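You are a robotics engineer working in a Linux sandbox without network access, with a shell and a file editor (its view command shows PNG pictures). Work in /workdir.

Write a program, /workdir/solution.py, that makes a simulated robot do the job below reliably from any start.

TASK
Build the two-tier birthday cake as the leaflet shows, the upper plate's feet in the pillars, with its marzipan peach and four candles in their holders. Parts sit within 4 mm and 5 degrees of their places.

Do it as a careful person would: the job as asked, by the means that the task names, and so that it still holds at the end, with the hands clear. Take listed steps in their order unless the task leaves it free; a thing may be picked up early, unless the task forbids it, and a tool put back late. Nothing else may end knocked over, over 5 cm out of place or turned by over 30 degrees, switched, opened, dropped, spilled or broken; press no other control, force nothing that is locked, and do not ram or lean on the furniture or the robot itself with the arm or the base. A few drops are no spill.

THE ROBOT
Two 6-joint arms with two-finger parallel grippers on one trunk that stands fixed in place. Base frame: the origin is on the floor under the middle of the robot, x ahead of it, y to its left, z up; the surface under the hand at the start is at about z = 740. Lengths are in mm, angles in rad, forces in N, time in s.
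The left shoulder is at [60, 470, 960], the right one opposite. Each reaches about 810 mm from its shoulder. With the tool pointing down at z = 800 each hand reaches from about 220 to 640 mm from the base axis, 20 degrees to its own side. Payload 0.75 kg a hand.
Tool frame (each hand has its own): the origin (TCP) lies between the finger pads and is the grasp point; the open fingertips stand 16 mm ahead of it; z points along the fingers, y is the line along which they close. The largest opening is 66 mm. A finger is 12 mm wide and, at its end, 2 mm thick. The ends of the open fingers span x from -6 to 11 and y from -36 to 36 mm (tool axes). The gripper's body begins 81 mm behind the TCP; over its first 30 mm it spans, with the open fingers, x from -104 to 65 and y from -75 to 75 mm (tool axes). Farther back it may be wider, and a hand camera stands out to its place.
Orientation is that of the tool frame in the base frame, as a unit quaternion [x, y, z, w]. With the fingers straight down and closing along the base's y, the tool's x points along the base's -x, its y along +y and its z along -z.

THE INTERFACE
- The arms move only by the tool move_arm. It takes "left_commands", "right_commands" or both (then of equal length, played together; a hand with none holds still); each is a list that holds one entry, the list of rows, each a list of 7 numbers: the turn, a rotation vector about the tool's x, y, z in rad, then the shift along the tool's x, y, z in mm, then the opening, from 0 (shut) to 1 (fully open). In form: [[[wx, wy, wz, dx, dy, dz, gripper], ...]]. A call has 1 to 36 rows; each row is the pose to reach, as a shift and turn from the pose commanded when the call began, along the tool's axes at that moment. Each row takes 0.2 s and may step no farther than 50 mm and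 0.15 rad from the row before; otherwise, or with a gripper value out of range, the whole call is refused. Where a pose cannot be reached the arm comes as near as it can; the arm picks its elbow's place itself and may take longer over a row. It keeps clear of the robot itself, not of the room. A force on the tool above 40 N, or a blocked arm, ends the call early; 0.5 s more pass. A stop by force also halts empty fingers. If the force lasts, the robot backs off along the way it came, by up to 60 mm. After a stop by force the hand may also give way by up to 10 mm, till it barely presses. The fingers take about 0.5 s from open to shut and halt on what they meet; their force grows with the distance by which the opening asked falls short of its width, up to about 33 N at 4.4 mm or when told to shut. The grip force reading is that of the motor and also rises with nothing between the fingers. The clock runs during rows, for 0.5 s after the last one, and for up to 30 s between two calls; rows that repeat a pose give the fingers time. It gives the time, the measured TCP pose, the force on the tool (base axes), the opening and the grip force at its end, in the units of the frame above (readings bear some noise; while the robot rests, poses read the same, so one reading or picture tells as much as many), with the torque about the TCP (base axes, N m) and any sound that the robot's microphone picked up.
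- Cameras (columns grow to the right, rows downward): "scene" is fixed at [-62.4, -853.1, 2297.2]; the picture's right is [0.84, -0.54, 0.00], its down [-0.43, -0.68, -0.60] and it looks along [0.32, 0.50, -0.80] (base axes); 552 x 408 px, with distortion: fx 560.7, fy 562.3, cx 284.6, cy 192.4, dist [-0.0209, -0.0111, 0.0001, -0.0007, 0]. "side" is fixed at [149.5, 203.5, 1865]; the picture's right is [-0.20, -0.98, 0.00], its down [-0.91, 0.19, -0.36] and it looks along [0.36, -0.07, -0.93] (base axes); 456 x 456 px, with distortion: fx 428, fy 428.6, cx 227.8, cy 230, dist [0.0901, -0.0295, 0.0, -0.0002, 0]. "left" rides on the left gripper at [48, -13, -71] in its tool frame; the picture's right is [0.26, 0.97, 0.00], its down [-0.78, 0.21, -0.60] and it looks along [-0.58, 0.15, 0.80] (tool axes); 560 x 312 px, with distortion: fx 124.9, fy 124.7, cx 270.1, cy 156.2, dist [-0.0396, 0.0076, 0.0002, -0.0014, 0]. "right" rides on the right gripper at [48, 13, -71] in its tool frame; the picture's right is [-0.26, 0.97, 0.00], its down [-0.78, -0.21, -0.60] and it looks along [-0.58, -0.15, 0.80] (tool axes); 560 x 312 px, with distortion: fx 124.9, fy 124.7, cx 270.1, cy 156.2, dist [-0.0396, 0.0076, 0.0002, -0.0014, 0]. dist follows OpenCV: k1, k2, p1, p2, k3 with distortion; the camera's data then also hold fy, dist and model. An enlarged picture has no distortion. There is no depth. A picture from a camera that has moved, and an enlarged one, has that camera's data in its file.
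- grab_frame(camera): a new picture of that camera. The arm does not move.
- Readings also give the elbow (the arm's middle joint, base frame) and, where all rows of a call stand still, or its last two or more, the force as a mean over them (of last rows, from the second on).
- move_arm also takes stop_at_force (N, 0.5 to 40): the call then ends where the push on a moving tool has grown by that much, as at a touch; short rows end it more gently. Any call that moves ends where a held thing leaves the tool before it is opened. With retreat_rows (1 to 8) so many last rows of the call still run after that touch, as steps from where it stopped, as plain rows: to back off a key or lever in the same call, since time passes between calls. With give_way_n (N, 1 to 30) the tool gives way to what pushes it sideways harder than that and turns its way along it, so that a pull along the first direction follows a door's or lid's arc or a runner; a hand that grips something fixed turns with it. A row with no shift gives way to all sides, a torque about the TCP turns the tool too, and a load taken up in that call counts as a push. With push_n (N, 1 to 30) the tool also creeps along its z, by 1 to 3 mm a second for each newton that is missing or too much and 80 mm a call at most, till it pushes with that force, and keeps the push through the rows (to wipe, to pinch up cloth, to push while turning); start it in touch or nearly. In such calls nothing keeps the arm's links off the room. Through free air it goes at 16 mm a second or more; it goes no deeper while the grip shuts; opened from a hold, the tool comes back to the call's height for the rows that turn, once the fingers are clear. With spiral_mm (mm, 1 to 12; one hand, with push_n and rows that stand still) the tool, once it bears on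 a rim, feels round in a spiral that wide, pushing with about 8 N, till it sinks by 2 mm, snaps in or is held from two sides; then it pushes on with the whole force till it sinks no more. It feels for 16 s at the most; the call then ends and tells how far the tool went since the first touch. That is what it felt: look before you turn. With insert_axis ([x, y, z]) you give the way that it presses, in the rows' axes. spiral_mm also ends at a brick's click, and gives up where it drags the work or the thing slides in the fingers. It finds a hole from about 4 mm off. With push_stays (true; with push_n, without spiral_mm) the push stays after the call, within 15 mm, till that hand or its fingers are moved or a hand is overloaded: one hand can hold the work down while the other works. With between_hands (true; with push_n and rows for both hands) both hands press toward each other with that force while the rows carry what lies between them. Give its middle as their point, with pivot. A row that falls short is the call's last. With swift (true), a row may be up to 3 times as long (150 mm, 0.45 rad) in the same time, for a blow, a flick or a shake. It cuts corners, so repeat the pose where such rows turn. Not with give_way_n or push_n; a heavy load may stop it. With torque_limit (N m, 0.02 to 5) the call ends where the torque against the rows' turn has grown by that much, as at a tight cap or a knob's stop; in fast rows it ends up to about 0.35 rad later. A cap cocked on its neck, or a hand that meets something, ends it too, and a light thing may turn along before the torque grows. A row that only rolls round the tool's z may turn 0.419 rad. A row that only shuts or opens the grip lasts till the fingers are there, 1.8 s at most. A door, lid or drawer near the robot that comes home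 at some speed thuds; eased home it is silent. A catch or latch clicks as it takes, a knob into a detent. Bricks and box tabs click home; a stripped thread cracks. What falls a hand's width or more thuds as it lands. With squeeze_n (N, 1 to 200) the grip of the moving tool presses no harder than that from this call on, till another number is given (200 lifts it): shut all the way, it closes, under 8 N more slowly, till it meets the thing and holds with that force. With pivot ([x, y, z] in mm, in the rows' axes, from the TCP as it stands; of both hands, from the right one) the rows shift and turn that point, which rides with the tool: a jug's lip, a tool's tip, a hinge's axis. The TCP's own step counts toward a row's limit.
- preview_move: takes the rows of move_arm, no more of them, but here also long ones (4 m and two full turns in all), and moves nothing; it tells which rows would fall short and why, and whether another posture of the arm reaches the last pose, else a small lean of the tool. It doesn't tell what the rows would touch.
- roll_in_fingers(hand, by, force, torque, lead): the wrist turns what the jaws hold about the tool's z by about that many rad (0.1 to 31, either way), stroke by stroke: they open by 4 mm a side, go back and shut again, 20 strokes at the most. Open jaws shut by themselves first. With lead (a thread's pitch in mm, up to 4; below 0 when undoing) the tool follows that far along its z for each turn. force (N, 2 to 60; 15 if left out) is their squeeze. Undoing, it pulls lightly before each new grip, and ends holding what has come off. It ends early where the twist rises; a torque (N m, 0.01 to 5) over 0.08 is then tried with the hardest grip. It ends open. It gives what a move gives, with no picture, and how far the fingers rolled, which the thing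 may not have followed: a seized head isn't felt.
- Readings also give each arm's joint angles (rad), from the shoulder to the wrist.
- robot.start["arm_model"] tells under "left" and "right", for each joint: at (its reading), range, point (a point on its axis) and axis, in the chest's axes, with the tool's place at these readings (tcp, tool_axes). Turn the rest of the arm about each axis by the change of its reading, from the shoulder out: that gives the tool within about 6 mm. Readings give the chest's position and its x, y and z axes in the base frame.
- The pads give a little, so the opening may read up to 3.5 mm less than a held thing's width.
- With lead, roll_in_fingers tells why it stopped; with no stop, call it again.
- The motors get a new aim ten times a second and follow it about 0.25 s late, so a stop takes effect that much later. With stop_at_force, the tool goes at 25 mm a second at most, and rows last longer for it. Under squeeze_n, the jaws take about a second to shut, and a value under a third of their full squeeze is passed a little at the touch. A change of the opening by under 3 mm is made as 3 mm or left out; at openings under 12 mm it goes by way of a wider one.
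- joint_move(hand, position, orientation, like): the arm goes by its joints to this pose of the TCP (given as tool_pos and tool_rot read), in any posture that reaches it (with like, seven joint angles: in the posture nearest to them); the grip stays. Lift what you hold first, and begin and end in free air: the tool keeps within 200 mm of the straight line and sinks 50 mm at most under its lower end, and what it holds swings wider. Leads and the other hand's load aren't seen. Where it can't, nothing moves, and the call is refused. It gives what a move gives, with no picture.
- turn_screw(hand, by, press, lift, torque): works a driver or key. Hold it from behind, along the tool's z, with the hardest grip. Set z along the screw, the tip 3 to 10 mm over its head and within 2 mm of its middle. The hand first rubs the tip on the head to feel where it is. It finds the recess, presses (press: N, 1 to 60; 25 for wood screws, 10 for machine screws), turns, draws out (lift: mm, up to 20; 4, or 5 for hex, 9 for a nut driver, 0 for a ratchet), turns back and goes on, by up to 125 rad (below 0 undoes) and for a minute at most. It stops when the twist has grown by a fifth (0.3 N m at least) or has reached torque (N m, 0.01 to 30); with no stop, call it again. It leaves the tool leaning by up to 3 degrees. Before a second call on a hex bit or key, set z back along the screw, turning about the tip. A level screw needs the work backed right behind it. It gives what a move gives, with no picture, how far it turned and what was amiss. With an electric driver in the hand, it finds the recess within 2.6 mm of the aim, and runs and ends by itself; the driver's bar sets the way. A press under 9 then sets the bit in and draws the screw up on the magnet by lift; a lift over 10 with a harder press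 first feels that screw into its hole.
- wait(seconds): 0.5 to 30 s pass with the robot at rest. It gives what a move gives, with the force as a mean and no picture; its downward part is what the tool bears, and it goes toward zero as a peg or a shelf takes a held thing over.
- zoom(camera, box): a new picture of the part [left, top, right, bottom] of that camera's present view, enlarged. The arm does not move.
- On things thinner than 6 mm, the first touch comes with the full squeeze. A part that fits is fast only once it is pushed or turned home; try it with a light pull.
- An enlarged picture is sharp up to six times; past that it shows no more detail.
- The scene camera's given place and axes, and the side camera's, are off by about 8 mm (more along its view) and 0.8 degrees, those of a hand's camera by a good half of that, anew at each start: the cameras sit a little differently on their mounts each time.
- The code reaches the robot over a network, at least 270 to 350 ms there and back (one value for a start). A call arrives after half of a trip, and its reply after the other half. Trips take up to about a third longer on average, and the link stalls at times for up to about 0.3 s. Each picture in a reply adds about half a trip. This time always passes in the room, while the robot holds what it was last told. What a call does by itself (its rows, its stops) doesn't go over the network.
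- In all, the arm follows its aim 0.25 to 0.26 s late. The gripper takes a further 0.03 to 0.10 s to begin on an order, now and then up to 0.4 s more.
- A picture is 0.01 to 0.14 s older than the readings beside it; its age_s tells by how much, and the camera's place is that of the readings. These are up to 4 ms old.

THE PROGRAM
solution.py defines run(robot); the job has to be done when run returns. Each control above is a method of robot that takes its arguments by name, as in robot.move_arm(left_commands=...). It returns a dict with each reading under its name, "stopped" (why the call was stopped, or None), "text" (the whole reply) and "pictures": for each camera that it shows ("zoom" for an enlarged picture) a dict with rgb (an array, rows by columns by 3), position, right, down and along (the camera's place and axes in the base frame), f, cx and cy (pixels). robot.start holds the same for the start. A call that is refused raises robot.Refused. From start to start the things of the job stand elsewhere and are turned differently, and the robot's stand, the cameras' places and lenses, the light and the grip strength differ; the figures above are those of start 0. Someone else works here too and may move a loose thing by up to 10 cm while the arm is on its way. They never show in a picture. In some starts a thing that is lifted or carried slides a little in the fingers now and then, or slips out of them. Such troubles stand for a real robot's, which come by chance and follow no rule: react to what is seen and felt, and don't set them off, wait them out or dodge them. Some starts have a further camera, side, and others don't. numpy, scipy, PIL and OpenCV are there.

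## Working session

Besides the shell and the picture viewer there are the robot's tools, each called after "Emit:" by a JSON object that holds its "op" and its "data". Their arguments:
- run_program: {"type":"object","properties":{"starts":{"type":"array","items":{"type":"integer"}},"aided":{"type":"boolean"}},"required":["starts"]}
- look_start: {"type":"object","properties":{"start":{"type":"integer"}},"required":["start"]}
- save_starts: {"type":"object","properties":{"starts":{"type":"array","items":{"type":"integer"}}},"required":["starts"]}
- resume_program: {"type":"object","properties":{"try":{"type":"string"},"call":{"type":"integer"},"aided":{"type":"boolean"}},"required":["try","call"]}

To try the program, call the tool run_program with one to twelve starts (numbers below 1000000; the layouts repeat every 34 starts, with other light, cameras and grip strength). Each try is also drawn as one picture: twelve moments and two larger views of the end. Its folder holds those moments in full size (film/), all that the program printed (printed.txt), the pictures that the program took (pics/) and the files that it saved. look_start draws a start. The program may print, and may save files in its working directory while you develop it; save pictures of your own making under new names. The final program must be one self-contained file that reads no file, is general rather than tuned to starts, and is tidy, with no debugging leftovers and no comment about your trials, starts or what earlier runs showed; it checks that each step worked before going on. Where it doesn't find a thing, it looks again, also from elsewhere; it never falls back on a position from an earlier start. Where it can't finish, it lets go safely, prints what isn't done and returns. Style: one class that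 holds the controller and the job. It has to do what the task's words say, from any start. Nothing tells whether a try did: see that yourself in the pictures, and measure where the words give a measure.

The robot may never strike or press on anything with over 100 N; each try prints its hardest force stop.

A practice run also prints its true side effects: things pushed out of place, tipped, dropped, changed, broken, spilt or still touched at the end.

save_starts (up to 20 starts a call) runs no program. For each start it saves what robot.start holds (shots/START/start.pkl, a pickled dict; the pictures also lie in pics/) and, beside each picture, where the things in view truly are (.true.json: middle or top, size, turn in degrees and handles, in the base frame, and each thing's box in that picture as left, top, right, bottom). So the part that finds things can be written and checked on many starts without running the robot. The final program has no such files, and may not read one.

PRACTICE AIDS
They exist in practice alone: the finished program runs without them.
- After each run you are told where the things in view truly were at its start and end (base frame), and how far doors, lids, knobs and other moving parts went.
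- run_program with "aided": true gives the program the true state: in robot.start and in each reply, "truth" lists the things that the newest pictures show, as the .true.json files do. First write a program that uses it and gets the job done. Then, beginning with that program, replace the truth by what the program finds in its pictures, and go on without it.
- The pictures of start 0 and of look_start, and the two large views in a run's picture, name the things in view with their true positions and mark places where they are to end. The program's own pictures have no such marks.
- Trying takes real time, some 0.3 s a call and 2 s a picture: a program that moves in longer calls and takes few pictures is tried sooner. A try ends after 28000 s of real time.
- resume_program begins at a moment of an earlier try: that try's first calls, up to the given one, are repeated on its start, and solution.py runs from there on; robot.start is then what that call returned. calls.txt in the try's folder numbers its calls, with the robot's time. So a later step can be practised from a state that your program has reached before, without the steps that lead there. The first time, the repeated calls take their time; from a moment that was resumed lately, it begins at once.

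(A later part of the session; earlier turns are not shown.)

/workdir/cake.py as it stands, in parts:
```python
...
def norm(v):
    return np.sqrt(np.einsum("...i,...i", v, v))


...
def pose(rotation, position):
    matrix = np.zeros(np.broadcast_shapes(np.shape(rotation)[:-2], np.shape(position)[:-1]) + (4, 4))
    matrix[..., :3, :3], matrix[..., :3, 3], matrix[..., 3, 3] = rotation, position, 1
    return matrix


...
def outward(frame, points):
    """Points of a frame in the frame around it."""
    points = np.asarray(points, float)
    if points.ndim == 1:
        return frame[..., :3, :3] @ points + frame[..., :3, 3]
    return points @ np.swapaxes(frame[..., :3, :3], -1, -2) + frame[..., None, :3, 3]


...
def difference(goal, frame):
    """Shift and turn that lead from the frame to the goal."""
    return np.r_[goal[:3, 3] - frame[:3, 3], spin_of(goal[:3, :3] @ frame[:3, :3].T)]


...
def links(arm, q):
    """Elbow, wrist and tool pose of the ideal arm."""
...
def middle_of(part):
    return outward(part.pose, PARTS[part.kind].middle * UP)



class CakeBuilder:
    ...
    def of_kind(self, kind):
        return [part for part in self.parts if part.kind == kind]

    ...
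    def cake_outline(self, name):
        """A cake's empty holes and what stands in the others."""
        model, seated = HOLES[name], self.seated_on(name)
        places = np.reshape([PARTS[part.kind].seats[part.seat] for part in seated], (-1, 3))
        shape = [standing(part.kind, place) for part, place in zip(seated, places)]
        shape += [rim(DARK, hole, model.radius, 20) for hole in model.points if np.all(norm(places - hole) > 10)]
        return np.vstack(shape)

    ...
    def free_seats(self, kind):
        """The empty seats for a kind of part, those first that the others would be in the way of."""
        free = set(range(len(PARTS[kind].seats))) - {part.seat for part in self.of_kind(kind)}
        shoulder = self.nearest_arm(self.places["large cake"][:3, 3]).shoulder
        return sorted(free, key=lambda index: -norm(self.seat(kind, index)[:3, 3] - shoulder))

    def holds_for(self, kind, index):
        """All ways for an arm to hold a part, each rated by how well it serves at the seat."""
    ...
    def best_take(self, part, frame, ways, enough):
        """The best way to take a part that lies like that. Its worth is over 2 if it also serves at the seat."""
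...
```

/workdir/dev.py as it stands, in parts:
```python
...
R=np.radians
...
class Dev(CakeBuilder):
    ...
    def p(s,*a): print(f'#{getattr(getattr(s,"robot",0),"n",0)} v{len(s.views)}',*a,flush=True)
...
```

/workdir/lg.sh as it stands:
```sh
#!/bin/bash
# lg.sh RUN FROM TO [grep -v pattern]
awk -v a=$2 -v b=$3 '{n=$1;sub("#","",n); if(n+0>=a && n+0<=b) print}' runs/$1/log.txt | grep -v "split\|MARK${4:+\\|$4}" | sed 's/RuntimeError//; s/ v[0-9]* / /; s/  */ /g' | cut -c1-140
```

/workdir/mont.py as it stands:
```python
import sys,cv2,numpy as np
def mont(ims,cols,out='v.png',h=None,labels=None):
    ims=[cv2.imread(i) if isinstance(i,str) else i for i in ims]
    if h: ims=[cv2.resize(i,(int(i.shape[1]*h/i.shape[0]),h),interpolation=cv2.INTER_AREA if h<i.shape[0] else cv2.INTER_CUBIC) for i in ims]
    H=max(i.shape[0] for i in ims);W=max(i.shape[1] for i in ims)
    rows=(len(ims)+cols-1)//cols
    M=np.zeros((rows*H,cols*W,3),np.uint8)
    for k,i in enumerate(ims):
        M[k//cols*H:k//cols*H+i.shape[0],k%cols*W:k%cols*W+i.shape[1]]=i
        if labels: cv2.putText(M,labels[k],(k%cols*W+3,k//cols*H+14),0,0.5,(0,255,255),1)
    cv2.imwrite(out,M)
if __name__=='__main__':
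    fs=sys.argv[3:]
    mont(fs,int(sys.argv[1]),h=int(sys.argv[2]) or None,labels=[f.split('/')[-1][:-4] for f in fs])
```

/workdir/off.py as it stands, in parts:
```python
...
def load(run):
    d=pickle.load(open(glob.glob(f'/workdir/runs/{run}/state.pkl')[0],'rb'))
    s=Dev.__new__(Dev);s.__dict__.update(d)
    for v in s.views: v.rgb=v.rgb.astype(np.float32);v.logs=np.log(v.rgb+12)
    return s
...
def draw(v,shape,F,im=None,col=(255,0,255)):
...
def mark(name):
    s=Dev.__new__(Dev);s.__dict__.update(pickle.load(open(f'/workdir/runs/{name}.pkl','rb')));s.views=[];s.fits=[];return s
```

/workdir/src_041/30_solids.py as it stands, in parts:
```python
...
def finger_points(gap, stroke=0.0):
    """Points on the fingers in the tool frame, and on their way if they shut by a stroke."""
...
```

```bash
cd /workdir && cat > t1.py <<'E'
from off import *
for m,kind in (('043_start63/m848','holder'),('043_start63/m1024','holder'),('043_start63/m740','holder'),('043_start63/m912','holder')):
    s=mark(m)
    idx=s.free_seats(kind)[0];ways=s.holds_for(kind,idx)
    enough=max(w.at_seat.max(initial=0) for w in ways)*0.75
    takes=[s.best_take(p,p.pose,ways,enough) for p in s.of_kind(kind) if p.pose is not None and p.seat is None]
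    t=max(takes,key=lambda t:t.worth);q=t.postures[THERE]
    fr=links(t.arm,q+np.vstack([np.zeros(6),1e-4*np.eye(6)]))[2]
    J=np.array([difference(f,fr[0])/1e-4 for f in fr[1:]]).T*np.r_[[1e-3]*3,[1]*3][:,None]
    T=t.part.pose@t.tool
    print(m,t.arm.name,middle_of(t.part),q,'tips z',outward(T,finger_points(t.width+9))[:,2].min())
    print('  N per Nm',np.linalg.norm(np.linalg.inv(J.T)[:3],axis=0))
print(s.R.errors)
E
python3 t1.py; cat src/30_solids.py
```

```text
043_start63/m848 right [ 378.   -312.05  747.71] [0.16 0.45 2.44 1.88 0.54 0.83] tips z 738.483106753908
  N per Nm [3.85 4.17 3.67 8.01 1.57 7.95]
043_start63/m1024 right [ 456.58 -375.3   746.97] [-0.    0.56  2.4  -0.77 -0.7  -2.52] tips z 737.9592091295067
  N per Nm [3.77 4.05 3.7  5.49 3.   4.53]
043_start63/m740 right [376.63  21.25 748.4 ] [1.   0.83 1.36 0.01 0.56 1.35] tips z 737.9553145494765
  N per Nm [1.97 3.56 6.02 1.43 3.63 3.03]
043_start63/m912 right [ 423.78 -355.79  748.1 ] [ 0.47  0.47  2.12 -0.65  0.48  0.39] tips z 738.1725583003978
  N per Nm [2.88 3.48 4.03 4.13 2.97 5.34]
[-0.   -0.    0.   -0.01  0.01  0.02  0.   -0.    0.61 -0.46 -1.18 -0.   -0.   -3.8   3.44  5.63 -0.    0.01 -0.  ]

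# ---------------------------------------------------------------- solids

def box(x, y, z):
    return Record(pose=pose(np.eye(3), np.mean([x, y, z], axis=1)), half=np.ptp([x, y, z], axis=1) / 2)


def drum(radius, z):
    return Record(pose=pose(np.eye(3), np.mean(z) * UP), half=np.array([radius, np.ptp(z) / 2]))


def ball(radius, z):
    return Record(pose=pose(np.eye(3), z * UP), half=np.array([radius]))


def placed(frame, solids):
    return [Record(pose=frame @ solid.pose, half=solid.half) for solid in solids]


def distance_from(solid, points):
    local = np.abs(inward(solid.pose, points))
    if len(solid.half) == 1:
        return norm(local) - solid.half[0]
    if len(solid.half) == 2:
        local = np.stack([np.hypot(local[..., 0], local[..., 1]), local[..., 2]], axis=-1)
    beyond = local - solid.half
    return norm(np.maximum(beyond, 0)) + np.minimum(beyond.max(axis=-1), 0)


def distance_to(solids, points):
    return np.min([distance_from(solid, points) for solid in solids], axis=0)


def finger_points(gap, stroke=0.0):
    """Points on the fingers in the tool frame, and on their way if they shut by a stroke."""
    z, along_x, along_y, side = grid([FINGERTIP, 11, 6, 0, -7, -15, -24, -36, -52, -66],
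                                     [0, 0.5, 1], [0, 0.5, 1], [-1, 1])
    low = np.interp(z, [-60, -52, FINGERTIP], [-20, -27, -1.7])
    high = np.interp(z, [-60, -52, -36, FINGERTIP], [20, 28, 19, 8.3])
    inner = (gap - stroke) / 2 + 0.087 * (FINGERTIP - z)
    outer = gap / 2 + np.minimum(1.2 + 0.46 * (FINGERTIP - z), 27.5)
    return np.c_[low + along_x * (high - low), side * (inner + along_y * (outer - inner)), z]


def hand_beads(gap, stroke=0.0):
    """Balls, as place and radius, on the fingers, their rail, the two camera housings and the wrist."""
    housing = [[x, y, z] for x, z in ((-100, -96), (-114, -120), (-75, -140), (-60, -115), (-80, -105), (-38, -95))
               for y in (-25, 0, 25)]
    points = np.vstack([finger_points(gap, stroke), housing,
                        np.transpose(grid([-20, 20], np.linspace(-76, 76, 9), [-73, -103])),
                        np.transpose(grid([42, 63], [-21, 0, 21], [-71, -92])),
                        np.transpose(grid([-35, 35], [-30, 0, 30], [-135, -165, -200, -230]))])
    return np.c_[points, 0.04 * (FINGERTIP - points[:, 2])]


def arm_solids(arm, q, gap):
    """The arm as an obstacle to the other one."""
    elbow, wrist, _ = links(arm, q)
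    tips, roots = gap / 2 + 10, gap / 2 + 28
    hand = [box((-10, 13), (-tips, tips), (-10, FINGERTIP)), box((-27, 28), (-roots, roots), (-73, -15)),
            box((-25, 25), (-76, 76), (-103, -70)), box((-114, 63), (-25, 25), (-140, -71)),
            box((-35, 35), (-30, 30), (-230, -100))]
    if arm.load:
        hand += placed(arm.load.pose, SOLIDS[arm.load.kind])
    forearm = pose(upright(unit(wrist - elbow)), elbow)
    return placed(tool_pose(arm, q), hand) + placed(forearm, [drum(40, (0, FOREARM))])


def clearance(arm, q, beads, solids):
    """For each posture, how far the arm and the beads at its tool stay from the solids, and the hand from the arm."""
    elbow, wrist, _ = links(arm, q)
    tools, points, radii = tool_pose(arm, q), beads[:, :3], beads[:, 3]
    forearm = wrist[:, None] + np.linspace(0, 1, 7)[:, None] * (elbow - wrist)[:, None]
    wings = outward(tools, [[-114, 0, -120], [-75, 0, -140], [0, 76, -103], [0, -76, -103]])
    room = np.minimum(norm(wings[:, :, None] - forearm[:, None, 1:]).min(axis=(1, 2)) - 45, AMPLE)
    groups = [(outward(tools, points[part]), radii[part]) for part in (points[:, 2] > -60, points[:, 2] <= -60)]
    for cloud, sizes in groups + [(forearm, 36.0)]:
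        middle = cloud.mean(axis=1)
        extent = np.max(norm(cloud[:1] - middle[:1, None]) + sizes, initial=0)
        for solid in solids:
            near = distance_from(solid, middle) - extent < np.where(room > -4, room, -np.inf)
            room[near] = np.minimum(room[near], (distance_from(solid, cloud[near]) - sizes).min(axis=1))
    return room


def route(arm, start, goal, room_at, random):
    """Postures that lead from start to goal in straight joint moves with room to spare; None if none is found."""
    ends = room_at(np.array([start, goal]))

    def clear(q):
        spare = [end - 2 + 0.1 * norm((q - fixed) * LEVERS) for end, fixed in zip(ends, (start, goal))]
        return room_at(q) >= np.minimum(np.minimum(*spare), AMPLE - 5)

    for wander in (0.15, 0.3, 0.6):
        nodes = start + np.clip(random.uniform(-0.5, 1.5, (120, 1)), 0, 1) * (goal - start)
        nodes += wander * random.uniform(0.1, 1, (120, 1)) * (random.normal(size=(120, 6)) - [0, 1.5, 0.5, 0, 0, 0])
        nodes = np.clip(nodes, arm.lowest + 0.1, arm.highest - 0.1)
        nodes = np.vstack([start, goal, nodes[clear(nodes)]])
        lengths = norm((nodes[:, None] - nodes) * LEVERS) + 50
        tried = set()
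        for _ in range(150):
            before = dijkstra(lengths, indices=1, return_predecessors=True)[1]
            if before[0] < 0:
                break
            path = [0]
            while path[-1] != 1:
                path.append(before[path[-1]])
            for a, b in set(zip(path, path[1:])) - tried:
                tried.add((a, b))
                if not clear(np.linspace(nodes[a], nodes[b], int(lengths[a, b] / 12))).all():
                    lengths[a, b] = lengths[b, a] = 0
                    break
            else:
                return nodes[path]
    return None
```

View /workdir/runs/043_start63/film.png

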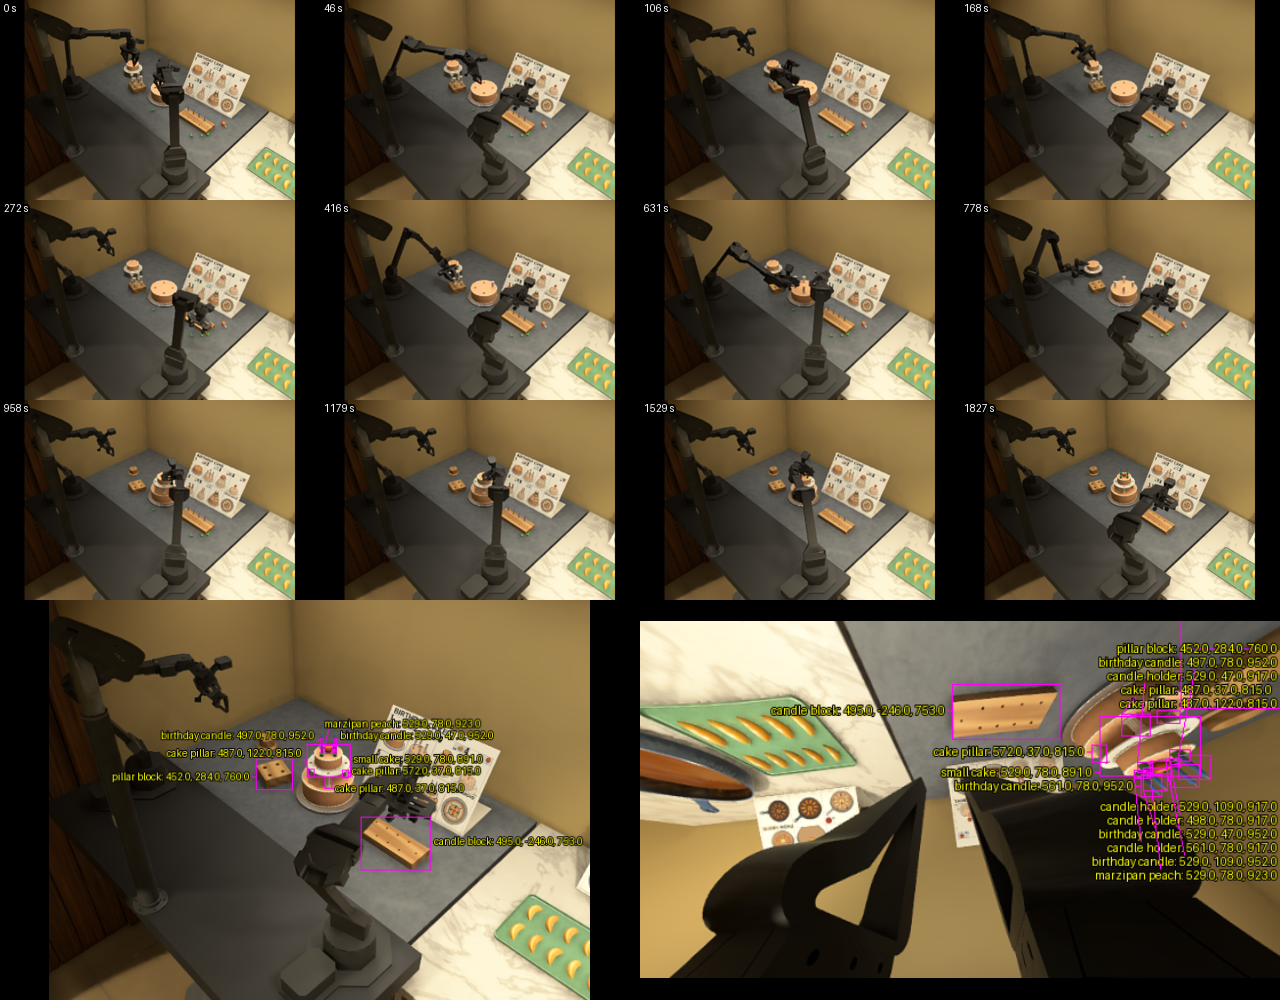

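```bash
cd /workdir && ./lg.sh 043_start63 431 557; echo; ./lg.sh 043_start63 1226 1336
```

```text
#431 f28 confirm pillar [488.9, 35.2, 850.6] t0.7@124 [0.5 0.71] d [-0. 1.2 0.6]
#431 PICK pillar left [489.6, 296.6, 838.0] t0.0@0 worth 4.59 w16.0 slope 25 inpart 25 head -90 camup False
#440 f29 pick pillar [487.7, 296.5, 837.5] t0.0@0 [0.55] d [-2. -0.1 -0.5]
#443 at [0.1 0. 0.5] 0.4
#451 gap 16.1 21.4
#451 INSERT pillar 1 head 18 [489.42 118.83 822. ] [ 1.02 0.69 1.5 -1.35 1.17 2.05]
#463 seat slid [ 0.4 -2.5] trims [-0.2 0.1 -0.1] [ 0.4 -1.5 -1.4] [0.42 0.7 ]
#468 f30 sight_load pillar [489.8, 115.9, 926.9] t1.2@-4 [0.61 0.6 ] d [ 0.6 -0.3 -2. ]
#473 f31 sight_load pillar [489.4, 117.0, 928.3] t0.6@102 [0.72 0.61] d [-0. 0.3 -0.6]
#479 at [-0.1 0.5 0.1] 0.2
#481 at [-0. 0.4 -1. ] 0.2
#482 at [-0. 0.5 0.3] 0.3
#484 at [-0.3 0.7 0.1] 0.1
#486 at [0.5 0.5 1.3] 0.2
#489 f32 sight_load pillar [490.3, 117.2, 888.7] t1.1@-84 [0.6 0.56] d [-0.4 0.2 -0.5]
#489 SETBACK ('the pillar does not go into its seat') ['fill', 'insert']
#507 track large cake [ 0.09 2.62 0. -0.02] [0.67 0.75]
#507 f33 confirm pillar [489.1, 34.9, 850.5] t0.0@0 [0.62 0.71] d [-0.3 0.8 0.5]
#507 f34 confirm pillar [573.9, 118.4, 849.9] t0.0@0 [0.67 0.73] d [-0.9 -0.1 -0.1]
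#507 f35 confirm pillar [574.1, 33.6, 849.9] t0.0@0 [0.63 0.68] d [-0.2 -0.1 -0.1]
#507 INSERT pillar 1 head -109 [489.96 118.99 822. ] [ 0.34 0.81 1.26 1.18 1.39 -2.05]
#524 seat slid [-0.7 -0.2] trims [ 0.1 0. -0. ] [-0.6 -0.1 -0.6] [0.48 0.72]
#529 f36 sight_load pillar [489.9, 120.4, 931.1] t1.1@-24 [0.71 0.63] d [1. 0.9 2.7]
#534 f37 sight_load pillar [489.3, 118.6, 930.4] t0.6@-165 [0.67 0.62] d [-0.6 -0.1 0.4]
#542 at [-0.3 -0. -0.7] 0.2
#543 at [ 0.5 -0.3 0.6] 0.3
#545 at [0.4 0.6 0. ] 0.5
#546 at [ 0. 0.1 -0.6] 0.3
#547 at [ 0.9 -0.4 1.4] 0.4
#550 f38 sight_load pillar [490.9, 118.6, 890.1] t1.0@-33 [0.73 0.66] d [0.3 0.2 0.9]
#550 release [490.3, 118.7, 860.6] t0.3@-135
#557 f39 confirm pillar [489.2, 119.0, 849.3] t0.6@38 [0.53 0.7 ] d [-0.1 0.2 -0.7]

#1226 f84 study candle [531.9, 43.4, 961.7] t0.8@176 [0.61 0.65] d [ 0.3 -0.3 3.1]
#1226 f85 study candle [531.8, 43.5, 961.7] t0.7@-155 [0.54 0.55] d [-0.1 0. 0. ]
#1226 PICK candle right [521.7, -250.8, 786.0] t0.0@0 worth 4.41 w6.0 slope 15 inpart 15 head -11 camup False
#1236 f86 pick candle [521.4, -251.7, 786.0] t0.0@-0 [0.83] d [-0.3 -1. -0. ]
#1240 at [-0.1 -0.5 -0.7] 0.1
#1246 gap 4.8 21.3
#1246 INSERT candle 1 head 30 [532.42 105.81 922. ] [ 1.01 0.9 0.93 -1.48 0.46 1.6 ]
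#1258 seat slid [-0.5 -1.2] trims [ 0.1 -0.2 0.4] [0.2 0.1 0.3] [0.41 0.41]
#1264 f87 sight_load candle [531.1, 103.9, 988.6] t1.7@-151 [0.37 0.41] d [-1. -0.6 0.6]
#1270 at [-0.1 -0.8 0.7] 0.3
#1271 at [0.1 0.2 0.6] 0.1
#1273 at [-0.2 0.5 0.6] 0.4
#1276 f88 sight_load candle [532.2, 104.1, 961.0] t4.7@-31 [0.59 0.46] d [ 0.7 -0.7 -1.9]
#1276 SETBACK ('the candle does not go into its seat') ['fill', 'insert']
#1296 track small cake [ 0.41 0.56 -0.19 0.53] [0.46 0.51]
#1296 f89 confirm candle [532.2, 42.6, 960.3] t0.0@0 [0.58 0.45] d [ 0.2 -0.6 -1.5]
#1296 f90 confirm candle [563.8, 74.5, 961.2] t0.0@0 [0.52 0.47] d [ 0.8 0.3 -0.6]
#1296 f91 confirm holder [501.3, 74.1, 926.0] t0.0@0 [0.57 0.64] d [ 0.2 -0. -0.3]
#1296 f92 confirm holder [531.6, 104.7, 926.1] t0.0@0 [0.57 0.63] d [-0.4 -0.5 -0.2]
#1296 f93 confirm peach [531.7, 74.3, 932.3] t0.0@0 [0.51 0.57] d [-0.3 0.1 -0. ]
#1296 INSERT candle 1 head 29 [532.02 105.15 921.81] [ 1.02 0.91 0.88 -1.35 0.49 1.48]
#1312 seat slid [-0.4 0.2] trims [-0. 0.3 -0.4] [-0.2 -0.1 -0.2] [0.4 0.42]
#1318 f94 sight_load candle [532.1, 105.4, 987.1] t1.3@-3 [0.48 0.44] d [ 1.1 0.1 -1.2]
#1324 at [ 0.1 -0.6 0.3] 0.1
#1325 at [-0.2 -0.4 -3.5] 0.7
#1326 at [-0.2 0.1 -0.8] 0.1
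#1329 f95 sight_load candle [532.1, 105.1, 962.7] t2.3@-123 [0.49 0.47] d [ 0.5 -0.3 -1.1]
#1329 release [531.3, 105.2, 923.7] t0.1@46
#1336 f96 confirm candle [531.2, 105.8, 962.0] t0.9@22 [0.71 0.87] d [-0.4 0.5 0.2]
#1336 PICK candle right [522.1, -295.8, 786.0] t0.0@0 worth 4.49 w6.0 slope 25 inpart 25 head -23 camup False
```

```bash
cd /workdir && ./lg.sh 043_start54 470 600; echo; ./lg.sh 043_start54 1115 1275; echo; ./lg.sh 043_start62 610 700; ./lg.sh 043_start62 1090 1135
```

```text
#481 at [-0.3 0.3 -1.6] 0.3
#485 at [-0.6 0.5 -0.9] 0.2
 #488 STOP stopped in row 3 (left hand): the held thing left the tool; the commanded pose is now the measured one
#489 clasp reach 31.1 45.1 2.2
#491 at [-0.1 1.4 0.3] 0.4
#493 at [0.6 1.1 1.8] 0.5
#494 at [1.2 0.8 1.3] 0.5
#497 f34 plate [627.3, 446.9, 784.0] t0.0@0 in tool [ 2.4 -22.6 50.67] [-0.76 -0.5 0.37 0. 0. -0.56] [0.39]
#502 at [ 0.6 -0. 0.5] 0.3
#506 at [-0. 1.1 0.1] 0.3
 #509 STOP stopped in row 3 (left hand): the held thing left the tool; the commanded pose is now the measured one
#510 clasp reach 14 44.7 2.3
#533 track large cake [0. 0. 0. 0.] [0.28]
#533 SETBACK ('the large cake is not where it was') ['stack', 'lower_plate', 'track']
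#542 track large cake [-0.06 0.41 0. -0.43] [0.35 0.63]
#542 f35 confirm pillar [495.7, 121.3, 849.4] t0.0@0 [0.21 0.64] d [ 0.2 -0.8 -0.6]
#542 f36 confirm pillar [495.2, 37.0, 848.9] t0.0@0 [0.63 0.63] d [-0.1 -0.2 -1.1]
#542 f37 confirm pillar [580.7, 118.7, 850.4] t0.0@0 [0.1 0.6] d [ 0.4 -3.3 0.4]
#550 f38 study pillar [580.8, 121.5, 849.8] t0.5@-117 [0.3 0.75] d [ 0.1 2.8 -0.6]
#550 f39 study pillar [592.6, 140.1, 891.1] t2.9@-143 [0.21 0.44] d [ 0.1 1. -0.4]
#554 f40 study pillar [579.9, 120.6, 850.3] t2.3@-138 [0.27 0.74 0.62] d [-0.8 1.9 -0.1]
#554 f41 study pillar [573.0, 123.1, 894.9] t28.3@-165 [0.19 0.31 0.23] d [-0.1 0.2 -0.6]
#554 f42 confirm pillar [580.5, 37.5, 849.0] t0.0@0 [0.61 0.64] d [ 0.3 0.4 -1. ]
#558 track large cake [2.7 3.25 0. 1.9 ] [0.3]
#563 f43 plate [541.9, 83.1, 903.5] t3.4@114 in tool [ 3.97 -26.5 32.19] [ 0.03 3.04 -2.58 -3.13 -1.2 0.09] [0.49]
#568 at [ 0.2 -0. -0.4] 0.1
#570 f44 plate [542.8, 82.5, 884.3] t2.6@169 in tool [ 4.97 -29.56 34.12] [-0.02 0.8 -3.13 -0.37 -2.46 -1.03] [0.46]
#572 at [ 0.2 0.2 -0.5] 0.3
#574 at [0.2 0.3 0.9] 0.4
#575 at [-0.2 -0.3 1.7] 0.4
#576 at [-0.3 -0.5 2.3] 0.1
#598 track small cake [-2.6 -2.97 -0.33 -1.66] [0.69 0.63]
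#598 PICK peach right [427.8, -224.0, 752.3] t178.6@-2 worth 0.79 w26.0 slope 44 inpart -45 head 8 camup True

#1118 f83 confirm holder [506.7, 79.7, 925.7] t2.2@-8 [0.46 0.54] d [-0.3 0.3 0.1]
#1118 PICK candle right [517.7, -158.1, 786.0] t0.0@0 worth 4.41 w6.0 slope 15 inpart 15 head 0 camup False
#1127 f84 pick candle [517.7, -158.6, 785.2] t0.0@-0 [0.8] d [ 0. -0.5 -0.8]
#1131 at [-0.3 -0.4 0.4] 0.2
#1137 gap 4.6 33.0
#1137 INSERT candle 0 head 66 [568.94 79.54 921.04] [ 0.71 0.9 0.92 1.48 0.47 -1.67]
#1149 seat slid [ 1.2 -0.8] trims [-0.3 0.2 -0.5] [0. 0. 0.] [0.5 0.09]
#1156 f85 sight_load candle [569.1, 77.7, 985.3] t1.4@76 [0.49 0.49] d [-0.8 -1.2 0.2]
#1161 f86 sight_load candle [570.8, 78.1, 986.7] t0.4@87 [0.5 0.48] d [0. 0.2 0. ]
#1166 at [ 0.6 -0.7 4. ] 0.2
#1167 at [ 0.9 -0.6 6.8] 0.4
#1170 f87 sight_load candle [570.3, 78.3, 972.0] t0.2@-126 [0.55 0.56] d [-0.1 0.1 -0.4]
#1170 SETBACK ('the candle does not go into its seat') ['fill', 'insert']
#1188 track small cake [-1. 1.49 0.9 0.48] [0.59 0.51]
#1188 f88 confirm holder [507.2, 80.3, 926.7] t0.0@0 [0.64 0.5 ] d [0. 0.5 0.3]
#1188 f89 confirm holder [537.7, 111.1, 926.4] t0.0@0 [0.63 0.63] d [-0.1 -0. -0. ]
#1188 f90 confirm holder [538.9, 48.7, 926.6] t0.0@0 [0.61 0.47] d [ 0.4 -0.4 0.1]
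#1188 f91 confirm holder [568.8, 80.7, 926.6] t0.0@0 [0.58 0.61] d [-0.3 0.2 0.1]
#1188 f92 confirm peach [537.9, 80.0, 931.7] t0.0@0 [0.62 0.66] d [-0.3 -0.2 -0.7]
#1188 INSERT candle 0 head 68 [569.15 80.5 921.94] [ 0.7 0.92 0.89 1.5 0.51 -1.69]
#1204 seat slid [-0.3 -1.5] trims [-0.1 0.1 -0.1] [0. 0. 0.] [0.52 0.09]
#1210 f93 sight_load candle [569.3, 78.2, 989.6] t0.3@-97 [0.49 0.48] d [-0.5 -0.5 0.4]
#1215 at [ 0.9 -0.2 3.9] 0.4
#1216 at [ 0.9 -0.2 6.5] 0.6
#1219 f94 sight_load candle [569.1, 79.4, 972.2] t0.4@156 [0.53 0.54] d [-0.4 0.1 -1.7]
#1219 SETBACK ('the candle does not go into its seat') ['fill', 'insert']
#1238 track small cake [ 0.83 1.38 0.28 -0.1 ] [0.54 0.5 ]
#1238 f95 confirm holder [508.1, 80.2, 926.7] t0.0@0 [0.61 0.61] d [0.4 0.5 0. ]
#1238 f96 confirm holder [538.2, 111.8, 927.1] t0.0@0 [0.62 0.52] d [-0.2 0.8 0.4]
#1238 f97 confirm holder [539.7, 48.9, 926.8] t0.0@0 [0.56 0.59] d [ 0.7 -0.2 0.1]
#1238 f98 confirm holder [569.1, 80.8, 927.2] t0.0@0 [0.66 0.46] d [-0.5 0.4 0.4]
#1238 f99 confirm peach [538.4, 79.9, 932.4] t0.0@0 [0.7 0.66] d [-0.3 -0.1 -0.3]
#1238 INSERT candle 0 head 67 [569.69 80.35 922.22] [ 0.7 0.92 0.9 1.5 0.49 -1.69]
#1253 seat slid [-0.2 -0.4] trims [-0. 0. -0.] [0. 0. 0.] [0.5 0.09]
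#1259 f100 sight_load candle [570.3, 81.0, 988.6] t0.5@-132 [0.44 0.48] d [ 0.5 1.3 -0.7]
#1265 at [0.4 0. 0.4] 0.1
#1266 at [-0.3 -0.5 -1. ] 0.3
#1268 at [0.2 0.2 2.7] 0.4
#1271 f101 sight_load candle [569.7, 80.3, 968.4] t1.2@-120 [0.46 0.5 ] d [ 0. -0.1 0.4]
#1271 release [569.6, 80.8, 927.8] t0.5@-120

#614 track small cake [-0.2 -0.33 -0.12 0.43] [0.62 0.69]
#614 PICK peach right [476.8, -358.8, 771.8] t79.4@-122 worth 4.58 w26.0 slope 39 inpart 25 head -8 camup False
#624 f42 pick peach [476.6, -358.9, 771.8] t79.4@-122 [0.55] d [-0.1 -0.1 -0. ]
#628 at [-0.2 0. 0.1] 0.1
#634 gap 24.8 3.8
#634 INSERT peach 0 head 66 [580.35 34.73 920.11] [ 0.65 0.86 0.99 1.12 0.51 -1.34]
#646 seat slid [-0.1 0.2] trims [-0. 0. -0.1] [-0.1 -0.1 -0.2] [0.72 0.7 ]
#652 f43 sight_load peach [580.3, 35.5, 963.8] t93.8@74 [0.44 0.42] d [ 0.3 0.1 -0.9]
#652 SETBACK ('the right arm cannot follow the line') ['fill', 'insert', 'glide']
#670 track small cake [ 0.11 -0.09 0.52 0.23] [0.64 0.58]
#682 at [0.4 1.6 3.8] 0.5
#683 release [365.8, -12.9, 761.0] t119.9@52
#696 f44 study peach [376.9, -2.8, 752.0] t117.0@-9 [0.47 0.4 ] d [ 4.5 1.5 -2.7]
#696 f45 study peach [376.9, -2.8, 752.1] t72.5@176 [0.51 0.8 ] d [ 0. -0. 0.]
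#696 PICK peach left [376.9, -2.8, 752.1] t72.5@176 worth 4.59 w26.0 slope 77 inpart 25 head -57 camup False
#1093 f70 study holder [309.9, -17.2, 746.6] t90.9@52 [0.42 0.56] d [-3.5 4.7 -1.7]
#1093 f71 study holder [309.8, -17.1, 746.5] t90.9@52 [0.42 0.56] d [0. 0.1 0. ]
#1097 f72 study holder [309.7, -17.2, 746.8] t90.1@53 [0.43 0.54 0.44] d [-3.6 4.6 -1.4]
#1097 f73 study holder [309.7, -17.2, 746.8] t90.1@53 [0.43 0.54 0.44] d [0. 0. 0.]
#1097 PICK holder left [309.7, -17.2, 746.8] t90.1@53 worth 4.39 w15.0 slope 63 inpart 25 head -105 camup False
#1107 f74 pick holder [309.2, -17.2, 746.8] t90.1@53 [0.01] d [-0.4 -0. -0. ]
#1107 gap 24.0 0.0
#1107 SETBACK ('the holder does not lie as it did') ['fill', 'fetch', 'pick']
#1120 track small cake [-1.08 -0.33 -0.4 0.18] [0.55 0.57]
#1120 f75 confirm holder [580.8, 3.3, 926.5] t0.0@0 [0.53 0.6 ] d [ 0.1 -0.5 -0.2]
#1120 f76 confirm holder [579.5, 65.8, 926.6] t0.0@0 [0.59 0.53] d [-0.2 0.1 -0.1]
#1120 f77 confirm holder [611.1, 34.6, 926.8] t0.0@0 [0.59 0.46] d [-0.1 -0.6 0.1]
#1120 f78 confirm peach [579.9, 34.1, 932.0] t0.0@0 [0.57 0.51] d [-0.3 -0.6 -0.7]
#1133 f79 study holder [309.1, -18.3, 746.5] t130.8@125 [0.01 0.01] d [-0.5 -1.1 -0.3]
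#1133 f80 study holder [293.0, 34.9, 747.3] t89.2@36 [0.49 0.54] d [-0. 0. -0.]
#1133 PICK holder left [293.0, 34.9, 747.3] t89.2@36 worth 4.39 w15.0 slope 63 inpart 25 head -118 camup False
```

```bash
cd /workdir && cat src/25_outline.py && cat > t1.py <<'E'
from off import *
s=load('043_start54');ims=[];lab=[]
for v in s.views:
    if v.tag in('lower_plate',):
        m=mark('043_start54/m533');ims.append(draw(v,m.cake_outline('large cake'),m.places['large cake']));lab.append(f'{v.id} {v.camera}')
ids=[v.id for v in s.views if v.tag=='sight_seat']
i=s.fits[85][1][0]
m=mark('043_start54/m1118')
for j in (i-2,i-1):
    v=s.views[j];ims.append(draw(v,m.cake_outline('small cake'),m.places['small cake']));lab.append(f'{v.id} {v.camera}')
s=load('043_start62')
kind,ids,F,F0,tag=s.fits[43]
for j in ids: ims.append(draw(s.views[j],OUTLINES[kind],F));lab.append('peach')
mont(ims,2,h=380,labels=lab)
E
python3 t1.py
```

```text
# ---------------------------------------------------------------- outlines
# An outline is a table of points. Each row holds a place on an axis, the radius and phase round that axis as the
# camera sees it, whether the piece is a ball, a fixed normal (for straight edges) and the paint within.

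GREEN, BLUE, RED, WARM, LIGHT, PALE, DARK, WHITE, BLANK = range(9)


def trace(paint, places, radius=0.0, phase=0.0, ball=False, normal=(0, 0, 0)):
    columns = np.broadcast_arrays(*np.transpose(places), radius, phase, ball, *normal, paint)
    return np.stack(columns, axis=1).astype(float)


def flanks(paint, heights, radii, count):
    """Both sides of a cylinder or cone."""
    places = np.repeat(np.linspace(*heights, count), 2)[:, None] * UP
    return trace(paint, places, np.repeat(np.linspace(*radii, count), 2), np.tile([0, np.pi], count))


def rim(paint, place, radius, count, half=0, ball=False):
    """A circle round the axis; half is 1 or -1 for the part that bounds the upper or lower end of a solid."""
    phase = (np.arange(count) + 0.5) / count * np.pi * (half or 2)
    return trace(paint, place * UP if np.isscalar(place) else place, radius, phase, ball)


def border(paint, corners, spacing):
    """The straight edges of a flat shape with these corners."""
    sides = np.roll(corners, -1, axis=0) - corners
    facing = unit(np.cross(sides[0], sides[1]))
    return np.vstack([trace(paint, np.linspace(corner, corner + side, int(norm(side) / spacing) + 2)[1:-1],
                            normal=np.cross(unit(side), facing)) for corner, side in zip(corners, sides)])


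def edged(*pieces):
    """An outline that also counts plain edges, for a thing whose colour is lost in shadow."""
    rows = np.vstack(pieces)
    return np.vstack([rows, np.c_[rows[:, :-1], np.full(len(rows), WHITE)]])


def tint(paint, logs):
    """How strongly logarithmic colours lean toward a paint."""
    red, green, blue = logs[..., 0], logs[..., 1], logs[..., 2]
    if paint == GREEN:
        return (green - np.maximum(red, blue) - 0.08) / 0.25
    if paint == BLUE:
        return (np.minimum(blue - red, 3 * (blue - green) + 0.3) - 0.2) / 0.25
    if paint == RED:
        return (red - green - 0.35) / 0.3
    return (red - blue - 0.25) / 0.3 if paint == WARM else blue / 0.5


def contrast(paint, inner, outer):
    """How well the colours on both sides of an edge go with a thing of that paint, up to 1."""
    step = inner - outer
    if paint in (WHITE, BLANK):
        edge = np.tanh((np.abs(step[..., 2]) + np.abs(step[..., 2] - step[..., 0])) ** 2 / 0.1)
        return edge if paint == WHITE else -edge
    if paint == LIGHT:
        return np.tanh(step[..., 0] / 0.3)
    if paint in (PALE, DARK):
        return np.tanh(step[..., 2] / (0.3 if paint == PALE else -0.25)).clip(-0.3)
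    return tint(paint, inner).clip(0, 1) - tint(paint, outer).clip(0, 1)


def agreement(shape, view, frames, width, excused=0.0):
    """For each pose, the share of the outline that the view shows within that width. What lies outside of the picture
    does not count, up to the excused share."""
    eye = np.einsum("nji,nj->ni", frames[:, :3, :3], view.pose[:3, 3] - frames[:, :3, 3])
    sight_line = unit(shape[:, :3] - eye[:, None])
    away, steep = unit(sight_line * [1, 1, 0]), sight_line[..., 2:]
    level = np.sqrt(1 - steep ** 2)
    aside, upward = away[..., [1, 0, 2]] * [-1, 1, 0], level * UP - steep * away
    radius, ball, paints = shape[:, 3:4], shape[:, 5:6] > 0, shape[:, 9]
    cos, sin = np.cos(shape[:, 4:5]), np.sin(shape[:, 4:5])
    points = shape[:, :3] + radius * (cos * aside + sin * np.where(ball, upward, -np.sign(steep) * away))
    normals = np.where(radius > 0, np.where(ball, 1, np.abs(steep) + 1e-3) * cos * aside + sin * upward, shape[:, 6:9])
    weights = np.where((np.abs(sin) < 1e-6) & (radius > 0), level, norm(normals)[..., None])[..., 0]
    normals = unit(normals)
    depth = np.where(radius > 0, np.minimum(width, 0.8 * radius), width)
    inner, outer = colours_at(view, outward(frames, np.array([points - depth * normals, points + width * normals])))
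    count = len(shape) * (1 - np.minimum(np.isnan(inner[..., 0]).mean(axis=1), excused))
    return sum(np.nansum(weights[:, own] * contrast(paint, inner[:, own], outer[:, own]), axis=1)
               for paint in set(paints) for own in [paints == paint]) / count


def varied(frames, changes, pivot):
    """The poses, each shifted and turned by its change; the turn is about the point at the pivot's height."""
    axes = (Rotation.from_rotvec(changes[:, 3:]) * Rotation.from_matrix(frames[:, :3, :3])).as_matrix()
    return pose(axes, frames[:, :3, 3] + changes[:, :3] + pivot * (frames[:, :3, 2] - axes[:, :, 2]))


def fit_outline(shape, views, frames, spread, pivot=0.0, finest=0.5, keep_range=False, doubt=lambda frames: 0):
    """The pose, bred from the given ones, in which the outline agrees best with the views; and how well with each.
    A third of each brood varies freely, a third by differences of good poses and a third along a line of sight."""
    random = np.random.default_rng(len(views))
    frames = np.reshape(frames, (-1, 4, 4))
    for scale in np.geomspace(1, 0.015, 18):
        if len(frames) < 100:
            count = int(60 + 170 * scale)
            parents, better, worse = (random.choice(frames[:len(frames) // part + 1], (3, count)) for part in (1, 2, 1))
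            parents[1] = better[1] @ np.linalg.inv(worse[1]) @ parents[1]
            changes = random.normal(size=(3, count, 6)) * random.uniform(0.3, 1.3, (3, count, 1))
            changes *= np.reshape([scale, scale / 4, np.sqrt(scale)], (3, 1, 1))
            lines = unit(outward(frames[0], pivot * UP) - random.choice([view.pose[:3, 3] for view in views], count))
            changes[2] = np.c_[lines, np.cross(lines, frames[0, :3, 2])] * np.repeat(changes[2, :, :2], 3, axis=1)
            if keep_range:
                changes[..., :3] -= (changes[..., :3] @ lines[0])[..., None] * lines[0]
            frames = np.concatenate([frames, varied(parents.reshape(-1, 4, 4), changes.reshape(-1, 6) * spread, pivot)])
        widths = [max(0.7 * scale * spread[0], finest, 1.5 / scale_at(view, frames[0, :3, 3])) for view in views]
        shares = sum(agreement(shape, view, frames, width) for view, width in zip(views, widths))
        frames = frames[np.argsort(doubt(frames) - shares)[:int(15 + 25 * scale)]]
    return frames[0], np.array([agreement(shape, view, frames[:1], width, 0.5)[0] for view, width in zip(views, widths)])


def triangulate(shape, views, frame, ends, pivot):
    """Refines the pose of a thing with ends at these heights in each view by itself, since two cameras never agree
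    quite, and joins what they see across the thing. Returns the pose and the share of the outline in each view."""
    ends = np.outer(ends, UP)
    terms, values, shares = [0.1 * np.eye(3)], [np.zeros((3, 2))], []
    for view in views:
        seen, share = fit_outline(shape, [view], frame, [1.2] * 3 + [0.05] * 3, pivot, keep_range=True)
        terms.append(sight_axes(view, frame[:3, 3]) * [[1.0], [0.3]] * np.clip(4 * share[0] - 0.4, 0, 1))
        values.append(terms[-1] @ (outward(seen, ends) - outward(frame, ends)).T)
        shares.append(share[0])
    low, high = outward(frame, ends) + np.linalg.lstsq(np.vstack(terms), np.vstack(values), rcond=None)[0].T
    axes = swing(frame[:3, 2], unit(high - low)) @ frame[:3, :3]
    return pose(axes, low - axes @ ends[0]), np.array(shares)
```

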